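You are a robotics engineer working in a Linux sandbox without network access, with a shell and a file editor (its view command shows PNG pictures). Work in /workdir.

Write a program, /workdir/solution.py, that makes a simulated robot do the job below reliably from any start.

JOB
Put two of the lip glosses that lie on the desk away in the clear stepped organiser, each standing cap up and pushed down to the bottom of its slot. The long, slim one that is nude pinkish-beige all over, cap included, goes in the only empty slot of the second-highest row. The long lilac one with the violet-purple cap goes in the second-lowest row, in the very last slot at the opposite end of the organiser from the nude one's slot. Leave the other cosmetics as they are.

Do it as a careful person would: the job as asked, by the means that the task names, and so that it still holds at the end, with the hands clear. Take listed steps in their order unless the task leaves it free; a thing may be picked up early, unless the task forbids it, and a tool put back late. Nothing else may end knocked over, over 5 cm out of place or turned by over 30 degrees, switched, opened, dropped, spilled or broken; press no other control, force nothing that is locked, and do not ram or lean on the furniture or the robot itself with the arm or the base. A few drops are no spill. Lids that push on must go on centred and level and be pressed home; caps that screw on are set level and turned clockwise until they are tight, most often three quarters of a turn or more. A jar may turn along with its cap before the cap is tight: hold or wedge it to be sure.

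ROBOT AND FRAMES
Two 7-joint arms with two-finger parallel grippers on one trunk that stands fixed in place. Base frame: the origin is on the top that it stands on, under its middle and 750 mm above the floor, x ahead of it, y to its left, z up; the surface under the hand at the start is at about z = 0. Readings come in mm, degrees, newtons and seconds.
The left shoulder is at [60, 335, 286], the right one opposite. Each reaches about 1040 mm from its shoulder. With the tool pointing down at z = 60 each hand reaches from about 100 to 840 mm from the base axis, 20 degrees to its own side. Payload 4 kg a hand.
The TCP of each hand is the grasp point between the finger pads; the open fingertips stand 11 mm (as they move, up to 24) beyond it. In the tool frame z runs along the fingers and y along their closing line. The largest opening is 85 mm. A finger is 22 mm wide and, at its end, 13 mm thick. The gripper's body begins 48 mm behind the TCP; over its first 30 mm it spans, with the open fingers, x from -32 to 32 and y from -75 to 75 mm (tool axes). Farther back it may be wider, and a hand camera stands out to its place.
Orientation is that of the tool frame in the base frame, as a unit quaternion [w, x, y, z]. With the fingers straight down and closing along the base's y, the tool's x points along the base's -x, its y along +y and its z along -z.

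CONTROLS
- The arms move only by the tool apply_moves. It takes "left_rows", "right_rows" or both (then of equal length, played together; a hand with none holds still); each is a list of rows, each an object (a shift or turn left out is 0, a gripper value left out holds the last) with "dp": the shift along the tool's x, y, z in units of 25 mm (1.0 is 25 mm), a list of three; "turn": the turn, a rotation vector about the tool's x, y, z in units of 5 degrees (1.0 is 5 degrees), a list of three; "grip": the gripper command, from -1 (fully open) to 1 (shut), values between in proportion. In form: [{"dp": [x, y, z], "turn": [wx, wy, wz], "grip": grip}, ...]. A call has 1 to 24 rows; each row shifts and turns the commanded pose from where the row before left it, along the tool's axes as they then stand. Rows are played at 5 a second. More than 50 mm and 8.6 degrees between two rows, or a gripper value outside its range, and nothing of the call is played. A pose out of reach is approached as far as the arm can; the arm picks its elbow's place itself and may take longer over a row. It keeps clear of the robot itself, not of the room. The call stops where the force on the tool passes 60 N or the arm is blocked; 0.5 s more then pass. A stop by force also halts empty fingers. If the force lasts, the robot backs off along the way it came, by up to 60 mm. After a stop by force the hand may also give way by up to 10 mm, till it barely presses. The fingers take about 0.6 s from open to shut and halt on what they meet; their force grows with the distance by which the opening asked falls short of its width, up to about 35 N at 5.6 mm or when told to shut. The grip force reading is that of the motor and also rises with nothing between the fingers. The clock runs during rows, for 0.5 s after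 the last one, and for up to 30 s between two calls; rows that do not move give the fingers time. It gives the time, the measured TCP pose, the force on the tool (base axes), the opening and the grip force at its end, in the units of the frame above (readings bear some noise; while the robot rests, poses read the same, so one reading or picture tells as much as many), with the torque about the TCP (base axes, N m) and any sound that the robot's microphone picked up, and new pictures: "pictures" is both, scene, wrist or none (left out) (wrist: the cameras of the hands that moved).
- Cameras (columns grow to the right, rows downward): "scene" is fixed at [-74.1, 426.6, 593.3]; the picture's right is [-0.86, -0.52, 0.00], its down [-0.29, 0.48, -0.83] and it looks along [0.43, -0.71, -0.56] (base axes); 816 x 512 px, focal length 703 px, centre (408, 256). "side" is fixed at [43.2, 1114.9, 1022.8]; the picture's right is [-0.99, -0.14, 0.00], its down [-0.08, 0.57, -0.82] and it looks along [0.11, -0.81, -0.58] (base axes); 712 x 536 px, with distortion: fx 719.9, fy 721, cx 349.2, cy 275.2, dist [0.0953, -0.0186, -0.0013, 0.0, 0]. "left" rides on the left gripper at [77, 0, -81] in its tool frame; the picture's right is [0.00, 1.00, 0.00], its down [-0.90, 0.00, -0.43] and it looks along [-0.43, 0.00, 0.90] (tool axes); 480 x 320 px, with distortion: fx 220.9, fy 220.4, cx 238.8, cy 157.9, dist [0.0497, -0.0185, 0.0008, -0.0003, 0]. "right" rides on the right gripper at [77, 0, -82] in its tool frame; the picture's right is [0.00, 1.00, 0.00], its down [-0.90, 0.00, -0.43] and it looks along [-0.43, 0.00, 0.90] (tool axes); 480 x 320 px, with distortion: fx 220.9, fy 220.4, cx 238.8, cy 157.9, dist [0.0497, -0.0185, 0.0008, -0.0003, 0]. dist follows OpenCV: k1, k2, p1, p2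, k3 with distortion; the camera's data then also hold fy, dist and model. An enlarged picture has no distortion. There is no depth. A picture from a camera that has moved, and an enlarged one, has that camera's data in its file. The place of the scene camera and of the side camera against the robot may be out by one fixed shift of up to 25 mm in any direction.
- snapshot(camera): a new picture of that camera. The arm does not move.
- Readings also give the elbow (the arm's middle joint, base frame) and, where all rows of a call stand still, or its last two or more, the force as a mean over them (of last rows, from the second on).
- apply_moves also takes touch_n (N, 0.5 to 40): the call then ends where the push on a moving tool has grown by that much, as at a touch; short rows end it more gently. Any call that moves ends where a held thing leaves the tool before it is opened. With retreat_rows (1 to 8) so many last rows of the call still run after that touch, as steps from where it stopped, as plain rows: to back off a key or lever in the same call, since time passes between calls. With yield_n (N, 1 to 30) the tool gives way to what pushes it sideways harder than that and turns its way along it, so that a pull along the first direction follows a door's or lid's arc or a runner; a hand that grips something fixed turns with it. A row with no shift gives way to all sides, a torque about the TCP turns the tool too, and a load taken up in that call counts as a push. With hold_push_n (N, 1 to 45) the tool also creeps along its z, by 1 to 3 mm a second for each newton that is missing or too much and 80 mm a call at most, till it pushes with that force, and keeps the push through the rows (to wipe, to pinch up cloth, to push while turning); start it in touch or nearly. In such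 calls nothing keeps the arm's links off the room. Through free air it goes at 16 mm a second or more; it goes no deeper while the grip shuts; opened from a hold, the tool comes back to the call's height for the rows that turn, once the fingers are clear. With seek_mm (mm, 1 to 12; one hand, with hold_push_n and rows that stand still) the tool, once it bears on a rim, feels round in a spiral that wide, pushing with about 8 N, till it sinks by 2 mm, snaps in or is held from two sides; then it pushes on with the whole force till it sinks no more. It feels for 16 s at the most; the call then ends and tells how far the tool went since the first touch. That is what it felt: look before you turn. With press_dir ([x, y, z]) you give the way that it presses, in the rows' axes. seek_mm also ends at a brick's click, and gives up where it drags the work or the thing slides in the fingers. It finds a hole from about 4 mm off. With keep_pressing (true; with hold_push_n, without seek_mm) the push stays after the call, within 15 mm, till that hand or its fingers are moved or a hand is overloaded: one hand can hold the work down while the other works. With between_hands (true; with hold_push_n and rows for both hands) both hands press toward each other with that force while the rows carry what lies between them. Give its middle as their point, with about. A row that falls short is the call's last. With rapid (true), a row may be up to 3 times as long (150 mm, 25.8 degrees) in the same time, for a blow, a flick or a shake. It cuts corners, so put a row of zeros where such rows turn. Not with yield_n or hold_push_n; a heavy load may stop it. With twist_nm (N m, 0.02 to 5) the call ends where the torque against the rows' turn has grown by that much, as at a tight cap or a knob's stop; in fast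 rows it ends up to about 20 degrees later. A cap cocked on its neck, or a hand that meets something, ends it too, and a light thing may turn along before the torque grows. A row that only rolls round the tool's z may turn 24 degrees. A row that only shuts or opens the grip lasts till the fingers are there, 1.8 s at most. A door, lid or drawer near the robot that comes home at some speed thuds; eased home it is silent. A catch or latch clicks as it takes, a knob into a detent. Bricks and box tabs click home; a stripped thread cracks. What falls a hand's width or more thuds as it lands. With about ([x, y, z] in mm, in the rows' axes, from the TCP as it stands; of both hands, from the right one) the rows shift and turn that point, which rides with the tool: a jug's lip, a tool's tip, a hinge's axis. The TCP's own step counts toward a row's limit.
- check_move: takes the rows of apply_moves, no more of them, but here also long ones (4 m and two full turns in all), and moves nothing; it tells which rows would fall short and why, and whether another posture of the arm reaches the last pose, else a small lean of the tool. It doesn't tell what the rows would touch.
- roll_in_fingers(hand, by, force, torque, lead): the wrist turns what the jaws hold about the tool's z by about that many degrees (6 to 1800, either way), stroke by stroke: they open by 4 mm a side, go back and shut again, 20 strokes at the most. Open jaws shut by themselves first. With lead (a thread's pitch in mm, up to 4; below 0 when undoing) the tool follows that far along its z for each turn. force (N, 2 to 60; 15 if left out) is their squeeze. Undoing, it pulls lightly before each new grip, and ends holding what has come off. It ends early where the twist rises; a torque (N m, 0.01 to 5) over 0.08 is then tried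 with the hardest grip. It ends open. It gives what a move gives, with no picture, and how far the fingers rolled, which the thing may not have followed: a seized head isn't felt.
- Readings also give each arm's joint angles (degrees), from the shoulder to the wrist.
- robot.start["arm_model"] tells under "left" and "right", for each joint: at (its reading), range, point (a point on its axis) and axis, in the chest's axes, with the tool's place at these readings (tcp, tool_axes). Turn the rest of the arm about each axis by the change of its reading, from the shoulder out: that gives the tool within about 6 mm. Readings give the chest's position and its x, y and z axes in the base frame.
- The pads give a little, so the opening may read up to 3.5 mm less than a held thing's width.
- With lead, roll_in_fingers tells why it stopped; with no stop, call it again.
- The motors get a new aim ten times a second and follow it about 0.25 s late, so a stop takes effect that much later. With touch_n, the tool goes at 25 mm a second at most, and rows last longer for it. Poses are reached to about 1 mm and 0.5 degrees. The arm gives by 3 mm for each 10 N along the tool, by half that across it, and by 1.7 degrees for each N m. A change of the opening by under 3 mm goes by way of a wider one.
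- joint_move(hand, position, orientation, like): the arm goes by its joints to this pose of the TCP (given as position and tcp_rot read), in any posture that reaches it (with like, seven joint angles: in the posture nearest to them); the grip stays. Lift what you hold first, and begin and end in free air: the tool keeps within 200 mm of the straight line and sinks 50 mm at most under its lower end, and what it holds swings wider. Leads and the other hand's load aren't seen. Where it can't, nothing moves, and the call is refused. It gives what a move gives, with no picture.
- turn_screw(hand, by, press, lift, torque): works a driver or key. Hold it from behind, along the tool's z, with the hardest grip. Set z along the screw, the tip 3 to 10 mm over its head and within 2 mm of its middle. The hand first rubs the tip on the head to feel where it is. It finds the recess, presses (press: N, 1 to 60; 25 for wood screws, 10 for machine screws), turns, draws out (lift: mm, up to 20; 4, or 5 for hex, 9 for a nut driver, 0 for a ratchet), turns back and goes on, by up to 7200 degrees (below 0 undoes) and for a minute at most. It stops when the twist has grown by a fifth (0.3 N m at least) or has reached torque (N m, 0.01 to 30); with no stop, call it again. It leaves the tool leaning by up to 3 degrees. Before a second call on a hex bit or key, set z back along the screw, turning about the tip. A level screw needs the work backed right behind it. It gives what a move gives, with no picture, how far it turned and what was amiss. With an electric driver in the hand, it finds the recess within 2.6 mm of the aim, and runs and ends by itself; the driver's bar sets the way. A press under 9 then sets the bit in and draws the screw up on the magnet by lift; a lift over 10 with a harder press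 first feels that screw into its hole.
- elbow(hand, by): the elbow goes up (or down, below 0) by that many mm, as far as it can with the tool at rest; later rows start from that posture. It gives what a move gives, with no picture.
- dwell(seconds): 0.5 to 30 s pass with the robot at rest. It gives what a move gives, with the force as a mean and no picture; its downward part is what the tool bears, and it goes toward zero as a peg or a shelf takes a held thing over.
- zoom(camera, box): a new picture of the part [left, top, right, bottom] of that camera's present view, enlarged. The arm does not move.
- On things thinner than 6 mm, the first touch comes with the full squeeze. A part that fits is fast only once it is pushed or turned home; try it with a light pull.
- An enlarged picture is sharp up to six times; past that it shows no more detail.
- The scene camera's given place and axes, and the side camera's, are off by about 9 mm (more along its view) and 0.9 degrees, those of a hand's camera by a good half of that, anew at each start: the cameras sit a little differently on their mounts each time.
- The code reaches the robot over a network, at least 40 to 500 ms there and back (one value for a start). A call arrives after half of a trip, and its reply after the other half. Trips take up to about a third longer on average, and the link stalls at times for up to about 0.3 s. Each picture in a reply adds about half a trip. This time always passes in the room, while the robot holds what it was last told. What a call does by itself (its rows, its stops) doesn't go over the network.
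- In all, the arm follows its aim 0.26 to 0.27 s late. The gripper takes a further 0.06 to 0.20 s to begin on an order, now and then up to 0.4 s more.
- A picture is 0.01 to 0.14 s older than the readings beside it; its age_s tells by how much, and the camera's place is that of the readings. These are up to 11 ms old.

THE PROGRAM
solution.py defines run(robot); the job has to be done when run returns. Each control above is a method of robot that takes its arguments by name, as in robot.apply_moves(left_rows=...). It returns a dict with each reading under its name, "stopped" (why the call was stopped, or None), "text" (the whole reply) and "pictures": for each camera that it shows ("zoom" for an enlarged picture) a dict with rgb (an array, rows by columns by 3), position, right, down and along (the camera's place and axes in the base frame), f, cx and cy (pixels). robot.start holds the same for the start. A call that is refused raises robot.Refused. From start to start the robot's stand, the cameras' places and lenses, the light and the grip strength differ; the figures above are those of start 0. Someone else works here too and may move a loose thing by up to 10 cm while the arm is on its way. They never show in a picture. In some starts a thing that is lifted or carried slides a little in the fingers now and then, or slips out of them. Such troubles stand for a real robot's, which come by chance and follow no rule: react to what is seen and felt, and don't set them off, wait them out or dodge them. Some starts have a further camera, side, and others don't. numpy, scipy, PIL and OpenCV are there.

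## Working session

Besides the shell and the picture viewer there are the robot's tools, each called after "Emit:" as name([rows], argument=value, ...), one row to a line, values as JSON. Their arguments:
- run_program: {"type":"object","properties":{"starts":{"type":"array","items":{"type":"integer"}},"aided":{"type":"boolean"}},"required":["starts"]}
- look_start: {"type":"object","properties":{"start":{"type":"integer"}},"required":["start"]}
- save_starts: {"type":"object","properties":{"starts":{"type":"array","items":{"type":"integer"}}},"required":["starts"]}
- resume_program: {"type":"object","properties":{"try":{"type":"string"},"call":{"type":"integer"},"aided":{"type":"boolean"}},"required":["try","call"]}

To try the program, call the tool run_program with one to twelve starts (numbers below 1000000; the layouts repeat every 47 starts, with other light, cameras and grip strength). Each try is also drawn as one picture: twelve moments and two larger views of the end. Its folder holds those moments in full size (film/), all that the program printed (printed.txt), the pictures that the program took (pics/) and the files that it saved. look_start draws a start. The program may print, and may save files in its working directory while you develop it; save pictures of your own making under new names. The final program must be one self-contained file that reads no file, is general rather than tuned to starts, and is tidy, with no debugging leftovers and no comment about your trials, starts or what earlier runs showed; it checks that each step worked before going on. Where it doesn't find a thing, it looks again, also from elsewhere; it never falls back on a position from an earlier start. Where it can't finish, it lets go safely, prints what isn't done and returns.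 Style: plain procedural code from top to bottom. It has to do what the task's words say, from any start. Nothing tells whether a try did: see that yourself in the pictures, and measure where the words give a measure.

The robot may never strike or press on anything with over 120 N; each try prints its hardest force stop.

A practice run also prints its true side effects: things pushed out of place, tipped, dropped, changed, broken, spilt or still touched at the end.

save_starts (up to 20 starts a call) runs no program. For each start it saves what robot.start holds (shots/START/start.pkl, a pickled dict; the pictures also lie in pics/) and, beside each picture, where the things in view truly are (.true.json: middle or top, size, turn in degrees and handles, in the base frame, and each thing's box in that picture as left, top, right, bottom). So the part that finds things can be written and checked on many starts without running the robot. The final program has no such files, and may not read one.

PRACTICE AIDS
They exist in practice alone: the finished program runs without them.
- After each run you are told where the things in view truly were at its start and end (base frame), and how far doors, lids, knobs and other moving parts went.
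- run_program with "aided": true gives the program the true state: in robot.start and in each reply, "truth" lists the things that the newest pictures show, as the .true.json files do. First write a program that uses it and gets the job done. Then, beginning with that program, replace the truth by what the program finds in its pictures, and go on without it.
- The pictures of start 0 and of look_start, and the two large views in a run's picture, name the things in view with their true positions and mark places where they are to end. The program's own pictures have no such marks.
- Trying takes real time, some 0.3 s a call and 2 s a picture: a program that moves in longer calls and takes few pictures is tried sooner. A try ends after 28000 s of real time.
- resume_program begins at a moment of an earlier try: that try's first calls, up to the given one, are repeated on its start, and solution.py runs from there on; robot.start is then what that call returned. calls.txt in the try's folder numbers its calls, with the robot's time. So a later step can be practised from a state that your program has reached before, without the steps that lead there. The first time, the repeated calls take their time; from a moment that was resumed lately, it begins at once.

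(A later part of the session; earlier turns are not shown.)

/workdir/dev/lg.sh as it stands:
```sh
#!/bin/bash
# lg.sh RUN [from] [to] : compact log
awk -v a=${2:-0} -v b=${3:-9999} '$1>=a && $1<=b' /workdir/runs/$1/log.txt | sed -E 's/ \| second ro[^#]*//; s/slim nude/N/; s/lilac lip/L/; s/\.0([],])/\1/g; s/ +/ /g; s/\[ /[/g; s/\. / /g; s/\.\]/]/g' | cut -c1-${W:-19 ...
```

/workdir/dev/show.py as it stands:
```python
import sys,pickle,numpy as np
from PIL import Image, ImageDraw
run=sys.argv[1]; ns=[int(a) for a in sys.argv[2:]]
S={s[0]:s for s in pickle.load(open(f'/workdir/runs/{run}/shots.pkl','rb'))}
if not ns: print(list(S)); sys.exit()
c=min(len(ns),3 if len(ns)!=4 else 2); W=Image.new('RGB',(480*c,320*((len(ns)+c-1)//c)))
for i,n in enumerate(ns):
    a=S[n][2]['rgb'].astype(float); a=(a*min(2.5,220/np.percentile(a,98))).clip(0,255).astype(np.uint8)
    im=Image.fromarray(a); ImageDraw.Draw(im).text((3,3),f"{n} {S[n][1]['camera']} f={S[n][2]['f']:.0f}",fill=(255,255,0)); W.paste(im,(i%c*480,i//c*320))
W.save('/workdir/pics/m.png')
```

Emit:
run_program(starts=[1,2,3,4,5,6], aided=true)

```text
start 1: the program ran to its end; ended at 165 s after 94 calls; force stops 0; side effects: none; picture: runs/009_start1/film.png
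truly, at the start (base frame, mm): slim nude lip gloss middle [364.0, 126.0, 7.0], turned -83.0 degrees; third row sixth slot top [402.0, -29.0, 16.0], turned -89.0 degrees; lilac lip gloss middle [266.0, 95.0, 8.0], turned -6.0 degrees; second row first slot top [375.0, 100.0, 8.0], turned -89.0 degrees; brick-red lip gloss wand middle [428.0, -30.0, 95.0], turned -90.0 degrees; pink rosette lip gloss wand middle [427.0, 26.0, 102.0], turned -90.0 degrees; dark teal lip gloss wand middle [427.0, 53.0, 103.0], turned -90.0 degrees; dove-topped lip gloss wand middle [428.0, -4.0, 93.0], turned -90.0 degrees; pink pearl lip gloss wand middle [402.0, -5.0, 77.0], turned -90.0 degrees; black-capped terracotta lip gloss wand middle [402.0, 19.0, 78.0], turned -90.0 degrees; plum lip gloss wand middle [427.0, 78.0, 103.0], turned -90.0 degrees; black-capped rosewood lip gloss wand middle [401.0, 45.0, 78.0], turned -90.0 degrees; beige square lip gloss wand middle [427.0, 100.0, 103.0], turned -90.0 degrees; square mauve-pink lip gloss wand middle [401.0, 74.0, 78.0], turned -90.0 degrees; brick-red lip gloss middle [428.0, -30.0, 71.0], turned -90.0 degrees; pink rosette lip gloss middle [429.0, 26.0, 75.0], turned -90.0 degrees
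truly, at the end (base frame, mm): slim nude lip gloss middle [402.0, -27.0, 58.0], turned -178.0 degrees; third row sixth slot top [402.0, -29.0, 16.0], turned -89.0 degrees; lilac lip gloss middle [266.0, 95.0, 8.0], turned -6.0 degrees; second row first slot top [375.0, 100.0, 8.0], turned -89.0 degrees; beige square lip gloss wand middle [426.0, 100.0, 103.0], turned -90.0 degrees; plum lip gloss wand middle [427.0, 78.0, 103.0], turned -90.0 degrees; dark teal lip gloss wand middle [427.0, 53.0, 103.0], turned -90.0 degrees; square dusty pink lip gloss wand middle [401.0, 99.0, 79.0], turned -90.0 degrees; square mauve-pink lip gloss wand middle [401.0, 73.0, 78.0], turned -90.0 degrees; slim nude lip gloss wand middle [402.0, -27.0, 87.0], turned -178.0 degrees; pink rosette lip gloss wand middle [427.0, 26.0, 102.0], turned -90.0 degrees; black-capped rosewood lip gloss wand middle [401.0, 45.0, 78.0], turned -90.0 degrees; brick-red lip gloss wand middle [428.0, -30.0, 95.0], turned -90.0 degrees; pink pearl lip gloss wand middle [402.0, -5.0, 77.0], turned -90.0 degrees; beige square lip gloss middle [426.0, 100.0, 74.0], turned -90.0 degrees; black-capped terracotta lip gloss wand middle [402.0, 19.0, 78.0], turned -90.0 degrees
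truly, parts that move: grey-blue click pen button slides from 0 (shut) to 5 (open) mm: -0 at the start, -0 to -0 on the way, -0 at the end; white and lime pen button slides from 0 (shut) to 5 (open) mm: -0 at the start, -0 to -0 on the way, -0 at the end; powder compact lid turns from 0 (shut) to 100 (open) degrees: 0.1 at the start, 0.1 to 0.1 on the way, 0.1 at the end
nude gloss: it is not seen standing in its slot

start 2: the program ran to its end; ended at 173 s after 92 calls; force stops 0; side effects: none; picture: runs/009_start2/film.png
truly, at the start (base frame, mm): slim nude lip gloss middle [364.0, 76.0, 7.0], turned -83.0 degrees; third row sixth slot top [402.0, -79.0, 16.0], turned -89.0 degrees; lilac lip gloss middle [266.0, 45.0, 8.0], turned -6.0 degrees; second row first slot top [375.0, 50.0, 8.0], turned -89.0 degrees; brick-red lip gloss wand middle [428.0, -80.0, 95.0], turned -90.0 degrees; pink rosette lip gloss wand middle [427.0, -24.0, 102.0], turned -90.0 degrees; dove-topped lip gloss wand middle [428.0, -54.0, 93.0], turned -90.0 degrees; beige square lip gloss wand middle [427.0, 50.0, 103.0], turned -90.0 degrees; dark teal lip gloss wand middle [427.0, 3.0, 103.0], turned -90.0 degrees; pink pearl lip gloss wand middle [402.0, -55.0, 77.0], turned -90.0 degrees; lilac highlighter pen cap middle [570.0, 365.0, 123.0], turned -58.0 degrees; black-capped terracotta lip gloss wand middle [402.0, -31.0, 78.0], turned -90.0 degrees; plum lip gloss wand middle [427.0, 28.0, 103.0], turned -90.0 degrees; grey-capped pen cap middle [557.0, 376.0, 119.0], turned -59.0 degrees; brick-red lip gloss middle [428.0, -80.0, 71.0], turned -90.0 degrees; green-capped pen cap middle [552.0, 392.0, 123.0], turned -59.0 degrees
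truly, at the end (base frame, mm): slim nude lip gloss middle [402.0, -79.0, 58.0], turned -179.0 degrees; third row sixth slot top [402.0, -79.0, 16.0], turned -89.0 degrees; lilac lip gloss middle [266.0, 45.0, 8.0], turned -6.0 degrees; second row first slot top [375.0, 50.0, 8.0], turned -89.0 degrees; beige square lip gloss wand middle [427.0, 50.0, 103.0], turned -90.0 degrees; plum lip gloss wand middle [427.0, 28.0, 103.0], turned -90.0 degrees; dark teal lip gloss wand middle [427.0, 3.0, 103.0], turned -90.0 degrees; square dusty pink lip gloss wand middle [401.0, 49.0, 79.0], turned -90.0 degrees; square mauve-pink lip gloss wand middle [401.0, 23.0, 78.0], turned -90.0 degrees; slim nude lip gloss wand middle [402.0, -79.0, 87.0], turned -179.0 degrees; pink rosette lip gloss wand middle [427.0, -24.0, 102.0], turned -90.0 degrees; black-capped rosewood lip gloss wand middle [401.0, -5.0, 78.0], turned -90.0 degrees; brick-red lip gloss wand middle [428.0, -80.0, 95.0], turned -90.0 degrees; pink pearl lip gloss wand middle [402.0, -55.0, 77.0], turned -90.0 degrees; beige square lip gloss middle [427.0, 50.0, 74.0], turned -90.0 degrees; black-capped terracotta lip gloss wand middle [402.0, -31.0, 78.0], turned -90.0 degrees
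truly, parts that move: white and lime pen button slides from 0 (shut) to 5 (open) mm: -0 at the start, -0 to -0 on the way, -0 at the end; grey-blue click pen button slides from 0 (shut) to 5 (open) mm: -0 at the start, -0 to -0 on the way, -0 at the end; powder compact lid turns from 0 (shut) to 100 (open) degrees: 0.1 at the start, 0.1 to 0.1 on the way, 0.1 at the end
nude gloss: it is not seen standing in its slot

start 3: the program ran to its end; ended at 365 s after 207 calls; force stops 0; side effects: none; picture: runs/009_start3/film.png
truly, at the start (base frame, mm): slim nude lip gloss middle [364.0, 26.0, 7.0], turned -83.0 degrees; third row sixth slot top [402.0, -129.0, 16.0], turned -89.0 degrees; lilac lip gloss middle [266.0, -5.0, 8.0], turned -6.0 degrees; second row first slot top [375.0, 0.0, 8.0], turned -89.0 degrees; beige square lip gloss wand middle [427.0, 0.0, 103.0], turned -90.0 degrees; plum lip gloss wand middle [427.0, -22.0, 103.0], turned -90.0 degrees; square dusty pink lip gloss wand middle [401.0, -1.0, 79.0], turned -90.0 degrees; dark teal lip gloss wand middle [427.0, -47.0, 103.0], turned -90.0 degrees; grey-blue glasses sleeve middle [594.0, -345.0, 122.0], turned -90.0 degrees; square mauve-pink lip gloss wand middle [401.0, -26.0, 78.0], turned -90.0 degrees; black sunglasses middle [548.0, -381.0, 94.0], turned -98.0 degrees; beige square lip gloss middle [427.0, 0.0, 74.0], turned -90.0 degrees; pink rosette lip gloss wand middle [427.0, -74.0, 102.0], turned -90.0 degrees; plum lip gloss middle [427.0, -22.0, 75.0], turned -90.0 degrees; black-capped rosewood lip gloss wand middle [401.0, -55.0, 78.0], turned -90.0 degrees; pale pink basket left handle middle [569.0, -290.0, 79.0], turned to -0.0 degrees (shut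 0.0, open 104.0)
truly, at the end (base frame, mm): slim nude lip gloss middle [400.0, -129.0, 58.0], turned -178.0 degrees; third row sixth slot top [402.0, -129.0, 16.0], turned -89.0 degrees; lilac lip gloss middle [375.0, 1.0, 44.0], turned 158.0 degrees; second row first slot top [375.0, 0.0, 8.0], turned -89.0 degrees; sweet tub lid middle [451.0, -530.0, 109.0], turned -128.0 degrees; mint pen cap middle [566.0, 371.0, 130.0], turned -59.0 degrees; green-capped pen cap middle [552.0, 342.0, 123.0], turned -59.0 degrees; grey-blue click pen button middle [598.0, 377.0, 168.0], slid to -0.0 (shut 0.0, open 5.0); grey-capped pen cap middle [556.0, 326.0, 119.0], turned -59.0 degrees; black sunglasses middle [548.0, -381.0, 94.0], turned -98.0 degrees; short black pen cap middle [581.0, 375.0, 123.0], turned -58.0 degrees; white and lime pen button middle [614.0, 363.0, 166.0], slid to -0.0 (shut 0.0, open 5.0); lilac highlighter pen cap middle [570.0, 315.0, 123.0], turned -58.0 degrees; grey-blue glasses sleeve middle [594.0, -345.0, 122.0], turned -90.0 degrees; small wire sunglasses middle [528.0, -331.0, 65.0], turned -90.0 degrees; gold pen cap middle [618.0, 346.0, 148.0], turned -59.0 degrees
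truly, parts that move: pale pink basket left handle turns from 0 (shut) to 104 (open) degrees: -0 at the start, -0 to -0 on the way, -0 at the end; grey-blue click pen button slides from 0 (shut) to 5 (open) mm: -0 at the start, -0 to -0 on the way, -0 at the end; white and lime pen button slides from 0 (shut) to 5 (open) mm: -0 at the start, -0 to -0 on the way, -0 at the end; powder compact lid turns from 0 (shut) to 100 (open) degrees: 0.1 at the start, 0.1 to 0.1 on the way, 0.1 at the end
nude gloss: it slipped out of the fingers
nude gloss: stopped in row 1 (left hand): the held thing left the tool; the commanded pose is now the measured one

start 4: the program ran to its end; ended at 323 s after 187 calls; force stops 0; side effects: none; picture: runs/009_start4/film.png
truly, at the start (base frame, mm): slim nude lip gloss middle [364.0, 126.0, 7.0], turned -83.0 degrees; third row sixth slot top [402.0, -29.0, 16.0], turned -89.0 degrees; lilac lip gloss middle [266.0, 95.0, 8.0], turned -6.0 degrees; second row first slot top [375.0, 100.0, 8.0], turned -89.0 degrees; grey-blue glasses sleeve middle [593.0, -245.0, 122.0], turned -90.0 degrees; pale pink basket left handle middle [569.0, -190.0, 79.0], turned to -0.0 degrees (shut 0.0, open 104.0); small wire sunglasses middle [528.0, -231.0, 65.0], turned -90.0 degrees; black sunglasses middle [548.0, -281.0, 94.0], turned -98.0 degrees; brick-red lip gloss wand middle [428.0, -30.0, 95.0], turned -90.0 degrees; blue tissue pack middle [556.0, -202.0, 35.0], turned -89.0 degrees; small black hard case middle [587.0, -235.0, 50.0], turned -90.0 degrees; lens wipe box middle [544.0, -225.0, 32.0], turned -90.0 degrees; dove-topped lip gloss wand middle [428.0, -4.0, 93.0], turned -90.0 degrees; pale pink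 basket right handle middle [569.0, -301.0, 79.0], turned to -0.0 degrees (shut 0.0, open 104.0); black spectacle case middle [586.0, -280.0, 62.0], turned -90.0 degrees; pink rosette lip gloss wand middle [427.0, 26.0, 102.0], turned -90.0 degrees
truly, at the end (base frame, mm): slim nude lip gloss middle [401.0, -29.0, 58.0], turned -179.0 degrees; third row sixth slot top [402.0, -29.0, 16.0], turned -89.0 degrees; lilac lip gloss middle [375.0, 100.0, 44.0], turned 159.0 degrees; second row first slot top [375.0, 100.0, 8.0], turned -89.0 degrees; sweet tub lid middle [451.0, -430.0, 109.0], turned -128.0 degrees; green-capped pen cap middle [552.0, 442.0, 123.0], turned -59.0 degrees; grey-capped pen cap middle [557.0, 426.0, 119.0], turned -59.0 degrees; lilac highlighter pen cap middle [570.0, 415.0, 123.0], turned -58.0 degrees; mint pen cap middle [566.0, 471.0, 130.0], turned -59.0 degrees; grey-blue click pen button middle [598.0, 476.0, 168.0], slid to -0.0 (shut 0.0, open 5.0); red sweet tub middle [451.0, -430.0, 56.0], turned -128.0 degrees; cream jar lid middle [298.0, -423.0, 50.0], turned -115.0 degrees; white and lime pen button middle [614.0, 463.0, 166.0], slid to -0.0 (shut 0.0, open 5.0); short black pen cap middle [582.0, 475.0, 123.0], turned -58.0 degrees; black gel pen cap middle [615.0, 430.0, 138.0], turned -59.0 degrees; powder compact lid middle [400.0, -366.0, 25.0], turned to 0.1 degrees (shut 0.0, open 100.0)
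truly, parts that move: pale pink basket left handle turns from 0 (shut) to 104 (open) degrees: -0 at the start, -0 to -0 on the way, -0 at the end; pale pink basket right handle turns from 0 (shut) to 104 (open) degrees: -0 at the start, -0 to -0 on the way, -0 at the end; white and lime pen button slides from 0 (shut) to 5 (open) mm: -0 at the start, -0 to -0 on the way, -0 at the end; powder compact lid turns from 0 (shut) to 100 (open) degrees: 0.1 at the start, 0.1 to 0.1 on the way, 0.1 at the end; grey-blue click pen button slides from 0 (shut) to 5 (open) mm: -0 at the start, -0 to -0 on the way, -0 at the end
lilac gloss: a finger came down on something

start 5: the program ran to its end; ended at 392 s after 233 calls; force stops 0; side effects: none; picture: runs/009_start5/film.png
truly, at the start (base frame, mm): slim nude lip gloss middle [364.0, 76.0, 7.0], turned -83.0 degrees; third row sixth slot top [402.0, -79.0, 16.0], turned -89.0 degrees; lilac lip gloss middle [266.0, 45.0, 8.0], turned -6.0 degrees; second row first slot top [375.0, 50.0, 8.0], turned -89.0 degrees; brick-red lip gloss wand middle [428.0, -80.0, 95.0], turned -90.0 degrees; pink rosette lip gloss wand middle [427.0, -24.0, 102.0], turned -90.0 degrees; dark teal lip gloss wand middle [427.0, 3.0, 103.0], turned -90.0 degrees; dove-topped lip gloss wand middle [428.0, -54.0, 93.0], turned -90.0 degrees; lilac highlighter pen cap middle [570.0, 365.0, 123.0], turned -58.0 degrees; grey-capped pen cap middle [557.0, 376.0, 119.0], turned -59.0 degrees; pink pearl lip gloss wand middle [402.0, -55.0, 77.0], turned -90.0 degrees; green-capped pen cap middle [552.0, 392.0, 123.0], turned -59.0 degrees; plum lip gloss wand middle [427.0, 28.0, 103.0], turned -90.0 degrees; black-capped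 terracotta lip gloss wand middle [402.0, -31.0, 78.0], turned -90.0 degrees; black gel pen cap middle [615.0, 380.0, 138.0], turned -59.0 degrees; black-capped rosewood lip gloss wand middle [401.0, -5.0, 78.0], turned -90.0 degrees
truly, at the end (base frame, mm): slim nude lip gloss middle [401.0, -77.0, 58.0], turned -179.0 degrees; third row sixth slot top [402.0, -79.0, 16.0], turned -89.0 degrees; lilac lip gloss middle [373.0, 49.0, 44.0], turned 157.0 degrees; second row first slot top [375.0, 50.0, 8.0], turned -89.0 degrees; sweet tub lid middle [451.0, -480.0, 109.0], turned -128.0 degrees; green-capped pen cap middle [552.0, 392.0, 123.0], turned -59.0 degrees; mint pen cap middle [566.0, 421.0, 130.0], turned -59.0 degrees; grey-capped pen cap middle [557.0, 376.0, 119.0], turned -59.0 degrees; grey-blue click pen button middle [598.0, 426.0, 168.0], slid to -0.0 (shut 0.0, open 5.0); lilac highlighter pen cap middle [570.0, 365.0, 123.0], turned -58.0 degrees; short black pen cap middle [581.0, 425.0, 123.0], turned -58.0 degrees; white and lime pen button middle [614.0, 413.0, 166.0], slid to -0.0 (shut 0.0, open 5.0); black sunglasses middle [548.0, -331.0, 94.0], turned -98.0 degrees; gold pen cap middle [618.0, 396.0, 148.0], turned -59.0 degrees; red sweet tub middle [451.0, -480.0, 56.0], turned -128.0 degrees; black gel pen cap middle [615.0, 380.0, 138.0], turned -59.0 degrees
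truly, parts that move: white and lime pen button slides from 0 (shut) to 5 (open) mm: -0 at the start, -0 to -0 on the way, -0 at the end; grey-blue click pen button slides from 0 (shut) to 5 (open) mm: -0 at the start, -0 to -0 on the way, -0 at the end; powder compact lid turns from 0 (shut) to 100 (open) degrees: 0.1 at the start, 0.1 to 0.1 on the way, 0.1 at the end
lilac gloss: a finger came down on something
lilac gloss: it slipped out of the fingers

start 6: the program ran to its end; ended at 325 s after 190 calls; force stops 0; side effects: none; picture: runs/009_start6/film.png
truly, at the start (base frame, mm): slim nude lip gloss middle [364.0, 26.0, 7.0], turned -83.0 degrees; third row sixth slot top [402.0, -129.0, 16.0], turned -89.0 degrees; lilac lip gloss middle [266.0, -5.0, 8.0], turned -6.0 degrees; second row first slot top [375.0, 0.0, 8.0], turned -89.0 degrees; beige square lip gloss wand middle [427.0, 0.0, 103.0], turned -90.0 degrees; grey-blue glasses sleeve middle [593.0, -345.0, 122.0], turned -90.0 degrees; black sunglasses middle [548.0, -381.0, 94.0], turned -98.0 degrees; small wire sunglasses middle [528.0, -331.0, 65.0], turned -90.0 degrees; pale pink basket left handle middle [569.0, -290.0, 79.0], turned to -0.0 degrees (shut 0.0, open 104.0); plum lip gloss wand middle [427.0, -22.0, 103.0], turned -90.0 degrees; brick-red lip gloss wand middle [428.0, -130.0, 95.0], turned -90.0 degrees; square dusty pink lip gloss wand middle [401.0, -1.0, 79.0], turned -90.0 degrees; dark teal lip gloss wand middle [427.0, -47.0, 103.0], turned -90.0 degrees; square mauve-pink lip gloss wand middle [401.0, -27.0, 78.0], turned -90.0 degrees; pale pink basket right handle middle [569.0, -401.0, 79.0], turned to -0.0 degrees (shut 0.0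, open 104.0); beige square lip gloss middle [427.0, 0.0, 74.0], turned -90.0 degrees
truly, at the end (base frame, mm): slim nude lip gloss middle [400.0, -127.0, 58.0], turned -136.0 degrees; third row sixth slot top [402.0, -129.0, 16.0], turned -89.0 degrees; lilac lip gloss middle [271.0, -29.0, 8.0], turned 11.0 degrees; second row first slot top [375.0, 0.0, 8.0], turned -89.0 degrees; sweet tub lid middle [451.0, -530.0, 109.0], turned -128.0 degrees; mint pen cap middle [566.0, 371.0, 130.0], turned -59.0 degrees; green-capped pen cap middle [552.0, 342.0, 123.0], turned -59.0 degrees; grey-blue click pen button middle [598.0, 376.0, 168.0], slid to -0.0 (shut 0.0, open 5.0); grey-capped pen cap middle [557.0, 326.0, 119.0], turned -59.0 degrees; short black pen cap middle [581.0, 375.0, 123.0], turned -58.0 degrees; black sunglasses middle [548.0, -381.0, 94.0], turned -98.0 degrees; lilac highlighter pen cap middle [570.0, 315.0, 123.0], turned -58.0 degrees; gold pen cap middle [618.0, 346.0, 148.0], turned -59.0 degrees; grey-blue glasses sleeve middle [593.0, -345.0, 122.0], turned -90.0 degrees; small wire sunglasses middle [528.0, -331.0, 65.0], turned -90.0 degrees; powder compact lid middle [400.0, -466.0, 25.0], turned to 0.1 degrees (shut 0.0, open 100.0)
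truly, parts that move: pale pink basket left handle turns from 0 (shut) to 104 (open) degrees: -0 at the start, -0 to -0 on the way, -0 at the end; pale pink basket right handle turns from 0 (shut) to 104 (open) degrees: -0 at the start, -0 to -0 on the way, -0 at the end; grey-blue click pen button slides from 0 (shut) to 5 (open) mm: -0 at the start, -0 to -0 on the way, -0 at the end; powder compact lid turns from 0 (shut) to 100 (open) degrees: 0.1 at the start, 0.1 to 0.1 on the way, 0.1 at the end
nude gloss: it slipped out of the fingers
lilac gloss: a finger came down on something
lilac gloss: it slipped out of the fingers
lilac gloss: a finger came down on something
```

```bash
cd /workdir; cat > dev/events.py <<'E'
import sys,re,numpy as np
def lines(run):
    for l in open(f'/workdir/runs/{run}/log.txt'):
        m=re.match(r' *(\d+) +([\d.]+) +\. (\w) (\d+) \[([^]]*)\] w ([\d.-]+) F \[([^]]*)\] q \[([^]]*)\] # (.*) ## ?(.*)',l)
        if m:
            T={}
            for t in re.finditer(r'(slim nude|lilac lip|second ro) \[([^]]*)\] y([\d.-]+) t([\d.]*)',m[9]): T[t[1][0:2]]=(np.array(t[2].split(','),float),float(t[3]),float(t[4] or 0))
            yield dict(n=int(m[1]),t=float(m[2]),h=m[3],p=np.array(m[5].split(),float),w=float(m[6]),T=T,x=m[10])
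        elif 'SETBACK' in l and 'put_away' in l: yield dict(msg=l.split('SETBACK')[1].strip()[:60],n=l.split()[0])
f=lambda v:' '.join(f'{x:.0f}' for x in v)
for run in sys.argv[1:]:
    print('==',run); prev={}; last=None; held={}
    for e in lines(run):
        if 'msg' in e: print('   !',e['n'],e['msg']); continue
        h=e['h']; p=prev.get(h); g=None
        for k in ('sl','li'):
            if k in e['T'] and np.linalg.norm(e['T'][k][0]-e['p'])<110 and e['w']<19.5 and abs(e['w']-(13 if k=='sl' else 17))<2.4: g=k
        if p and p['w']>e['w']+3 and g and h not in held and np.linalg.norm(p['p']-e['p'])<4: held[h]=(g,e['t'],e['p'],np.linalg.norm(e['T'][g][0]-e['p']),e['T'][g][2])
        elif h in held:
            k,t0,p0,d0,tilt0=held[h]
            if k in e['T']:
                c,yaw,tilt=e['T'][k]; d=np.linalg.norm(c-e['p'])
                if e['w']<6 or 'left the tool' in e['x']: print(f"  {e['n']} {h} {k} LOST {e['t']-t0:.1f}s after grip at [{f(p0)}], hand now [{f(e['p'])}], thing [{f(c)}] y{yaw} t{tilt}"); del held[h]
                elif e['w']>p['w']+3: del held[h]
                elif abs(d-d0)>2 or (abs(tilt-tilt0)>2.5 and not (abs(tilt-tilt0)>35)): print(f"  {e['n']} {h} {k} slid {e['t']-t0:.1f}s after grip: dist {d0:.0f}->{d:.0f} tilt {tilt0}->{tilt} hand [{f(e['p'])}] w{e['w']}"); held[h]=(k,t0,p0,d,tilt)
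                else: held[h]=(k,t0,p0,d0,tilt if abs(tilt-tilt0)>35 else tilt0)
        elif last:
            for k in e['T']:
                if k in last['T'] and not any(v[0]==k for v in held.values()) and np.linalg.norm(e['T'][k][0]-last['T'][k][0])>5: print(f"  {e['n']} {k} moved [{f(last['T'][k][0])}]->[{f(e['T'][k][0])}] y{e['T'][k][1]} t{e['T'][k][2]} hand {h} [{f(e['p'])}]")
        prev[h]=e; last=e
E
python3 dev/events.py 009_start{1,2,3,4,5,6}; python3 dev/t_p2.py 009_start{3,4,5,6}; grep -h 'choose_grip' runs/009_start[3456]/log.txt | awk '{print $1,$6,$7,$8,$9}' | tr '\n' ';'; for s in 1 2; do dev/lg.sh 009_start$s | grep fit_gloss | tail -1; done
```

```text
== 009_start1
   ! 94 it is not seen standing in its slot
== 009_start2
   ! 92 it is not seen standing in its slot
== 009_start3
  58 l sl LOST 1.7s after grip at [354 220 26], hand now [353 220 61], thing [343 222 7] y-86.0 t90.0
   ! 58 it slipped out of the fingers
   ! 59 stopped in row 1 (left hand): the held thing left the tool; 
== 009_start4
   ! 107 a finger came down on something
== 009_start5
  39 l sl slid 1.6s after grip: dist 48->51 tilt 90.0->97.0 hand [320 71 60] w13.6
  42 l sl slid 7.8s after grip: dist 51->49 tilt 97.0->90.0 hand [317 281 27] w13.6
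  72 r sl slid 5.7s after grip: dist 86->89 tilt 45.0->1.0 hand [358 100 196] w13.3
   ! 111 a finger came down on something
  152 l li LOST 1.9s after grip at [366 279 26], hand now [366 280 62], thing [372 279 8] y-90.0 t89.0
   ! 152 it slipped out of the fingers
== 009_start6
  59 l sl LOST 3.7s after grip at [354 222 25], hand now [354 228 80], thing [342 211 7] y-97.0 t90.0
   ! 59 it slipped out of the fingers
   ! 150 a finger came down on something
  170 l li LOST 3.5s after grip at [264 -28 25], hand now [263 -27 182], thing [271 -29 8] y11.0 t89.0
   ! 170 it slipped out of the fingers
   ! 188 a finger came down on something
009_start3 | left -4.0 -4.0 0 | left 97.0 4.0 0
009_start4 | left -3.0 -4.0 0 | left 97.0 4.0 0
009_start5 | left -3.0 -4.0 0 | left 97.0 4.0 0
009_start6 | left -2.0 -4.0 0 | left 96.0 0.0 0
29 (left, (-3.00, 2.55, 0));70 (left, (5.00, 3.52, 0));141 (left, (97.00, 88.72, 0));29 (left, (-3.00, 2.56, 0));100 (left, (97.00, 88.75, 0));117 (left, (15.00, 84.63, -1.20));29 (left, (-3.00, 2.60, 0));103 (left, (97.00, 88.81, 0));121 (left, (25.00, 84.84, -1.20));163 (left, (-2.00, 4.55, 0));29 (left, (-2.00, 2.59, 0));70 (left, (113.00, 172.90, 0));143 (left, (96.00, 84.65, 0));160 (left, (15.00, 84.79, -1.20));180 (left, (71.00, 104.49, -1.20)); 94 164.3 > fit_gloss = ([411.3 -27.5 15.1], [-0.092 -0.003 0.996], 0.57, 2.98) [0.1s]
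 92 172.3 > fit_gloss = ([411.5 -78.4 14.3], [-0.089 -0.002 0.996], 0.62, 2.37) [0.2s]
```

View /workdir/pics/m.png

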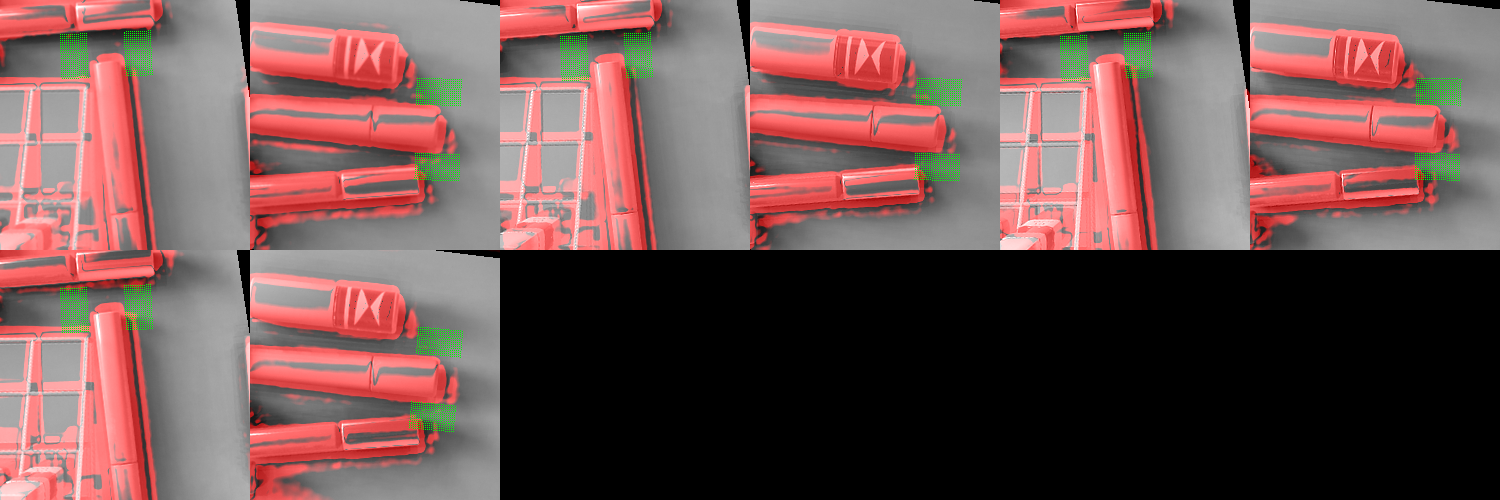

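```bash
cd /workdir; c(){ dev/lg.sh $1 $2 $3 | sed -E "s/$4//; s/q \[[^]]*\]//; s/F \[[^]]*\]//" | grep -v '= None\|= True' | cut -c1-${5:-125}; }; c 009_start6 147 150 '# N[^|]*'; c 009_start6 164 170 '# N[^|]*' 200;  c 009_start6 185 188 '# N[^|]*'; c 009_start5 109 111 '# N[^|]*';  c 009_start5 128 131 '# N[^|]*'; c 009_start5 150 153 '# N[^|]*' 220; c 009_start3 56 59 '\| L[^#]*' 220; c 009_start4 106 107 '# N[^|]*'; c 009_start4 123 126 '# N[^|]*'; python3 dev/show.py 009_start1 93 94 
```

```text
147 253.6 > fit_gloss = ([261.9 -41.8 7.3], [0.086 0.996 0.019], 1.00, 2) [0.0s]
148 255.9  l 8 [268.9 52.7 50.6] w 24.3   | L [266, -5, 8] y-6.0 t89## 
149 257.7  l 6 [270.3 53.7 37.1] w 24.3   | L [266, -5, 8] y-6.0 t89## 
150 258.7  l 5 [270.5 53.5 37.1] w 24.3   | L [266, -5, 8] y-6.0 t89## stopped in row 2 (left hand): the force on the
150 258.7 ! pick_up SETBACK a finger came down on something
150 258.7 ! put_away SETBACK a finger came down on something
164 281.0 > fit_gloss = ([261.5 -41.4 7.4], [0.09 0.996 0.018], 1.00, 2) [0.0s]
165 283.3  l 8 [263.6 -28.2 50.5] w 21.5   | L [266, -5, 8] y-6.0 t89## 
166 285.1  l 6 [264 -27.7 38 ] w 21.5   | L [266, -5, 8] y-6.0 t89## 
167 286.9  l 6 [263.8 -27.8 24.9] w 21.5   | L [266, -5, 8] y-6.0 t89## 
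168 288.1  l 2 [263.8 -27.8 24.9] w 15.5   | L [266, -5, 8] y-5.0 t89## 
169 289.6  l 5 [264.6 -26.7 60.6] w 15.5   | L [266, -4, 44] y-6.0 t89## 
169 289.6 > pick_up = ([14.8 0 17.6], [-1 0 -0.02]) [0.1s]
170 291.6  l 7 [263.1 -26.8 182.1] w 0.1   | L [271, -29, 8] y11.0 t89## stopped in row 7 (left hand): the held thing 
170 291.6 ! lay_down SETBACK it slipped out of the fingers
170 291.6 ! put_away SETBACK it slipped out of the fingers
185 315.4  l 2 [265.9 4.2 70.4] w 24.3   | L [271, -29, 8] y11.0 t89## 
186 315.4 > fit_gloss = ([277.2 -64.5 7.3], [-0.185 0.983 0.019], 1.00, 2) [0.0s]
187 317.8  l 8 [264.5 6 49.1] w 23.5   | L [271, -29, 8] y11.0 t89## 
188 319.3  l 5 [265.5 4.8 41.3] w 23.5   | L [271, -29, 8] y11.0 t89## stopped in row 5 (left hand): the force on th
188 319.3 ! pick_up SETBACK a finger came down on something
188 319.3 ! put_away SETBACK a finger came down on something
109 188.0  l 9 [270.8 104.5 50.6] w 24.1   | L [266, 45, 8] y-6.0 t89## 
110 189.8  l 6 [271.6 104.7 37.9] w 24.1   | L [266, 45, 8] y-6.0 t89## 
111 190.7  l 6 [271.7 104.9 37.9] w 24.1   | L [266, 45, 8] y-6.0 t89## stopped in row 2 (left hand): the force on the
111 190.7 ! pick_up SETBACK a finger came down on something
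111 190.7 ! put_away SETBACK a finger came down on something
128 218.5  l 6 [264.6 32.7 36.4] w 21.0   | L [266, 45, 8] y-6.0 t89## 
129 220.1  l 5 [267.4 32.1 25.4] w 21.7   | L [266, 45, 8] y-5.0 t89## 
130 221.5  l 2 [267.3 32.2 25.3] w 16.1   | L [269, 45, 8] y-6.0 t89## 
131 223.0  l 5 [266.9 32.1 61.7] w 16.1   | L [268, 45, 45] y-6.0 t89## 
131 223.0 > pick_up = ([25.2 0 18 ], [-1 0 -0.02]) [0.1s]
150 258.9  l 5 [366.3 279.2 26.2] w 22.5   | L [372, 280, 8] y-91.0 t89## 
151 260.3  l 2 [366.4 278.9 26.3] w 16.5   | L [372, 279, 8] y-90.0 t89## 
152 262.2  l 5 [365.8 279.8 62 ] w 0.0   | L [372, 279, 8] y-90.0 t89## stopped in row 5 (left hand): the held thing
152 262.2 ! pick_up SETBACK it slipped out of the fingers
152 262.2 ! put_away SETBACK it slipped out of the fingers
153 263.8  l 5 [365 282.3 211 ] w 0.0   | L [372, 279, 8] y-90.0 t89## 
 56 108.6  l 6 [353.6 220.5 26.1] w 18.8   # N [342, 220, 7] y-88.0 t90 ## 
 57 110.0  l 2 [353.5 220.5 26 ] w 13.2   # N [342, 220, 7] y-88.0 t90 ## 
 58 111.7  l 5 [353.1 220.5 61.4] w 0.1   # N [343, 222, 7] y-86.0 t90 ## 
 58 111.7 ! pick_up SETBACK it slipped out of the fingers
 58 111.7 ! put_away SETBACK it slipped out of the fingers
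 59 112.5  l 5 [353.3 220.3 61.5] w 0.1   # N [343, 222, 7] y-86.0 t90 ## stopped in row 1 (left hand): the held thing le
 59 112.5 ! put_away SETBACK stopped in row 1 (left hand): the held thing left the tool; the commanded pose is now the measured one
106 187.3  l 6 [269.4 155.2 37.9] w 23.9   | L [266, 95, 8] y-6.0 t89## 
107 188.3  l 6 [270.3 154.8 37.3] w 23.9   | L [266, 95, 8] y-6.0 t89## stopped in row 2 (left hand): the force on the
107 188.3 ! pick_up SETBACK a finger came down on something
107 188.3 ! put_away SETBACK a finger came down on something
123 216.1  l 5 [264.7 72.9 37.1] w 21.2   | L [266, 95, 8] y-6.0 t89## 
124 217.7  l 5 [263.8 73.8 24.7] w 21.2   | L [266, 95, 8] y-6.0 t89## 
125 219.1  l 2 [264 73.9 24.9] w 15.7   | L [266, 95, 8] y-5.0 t89## 
126 220.7  l 5 [262.9 74.4 60.1] w 15.7   | L [265, 96, 43] y-5.0 t89## 
126 220.7 > pick_up = ([15.6 0 17.6], [-1 0 -0.02]) [0.1s]
```

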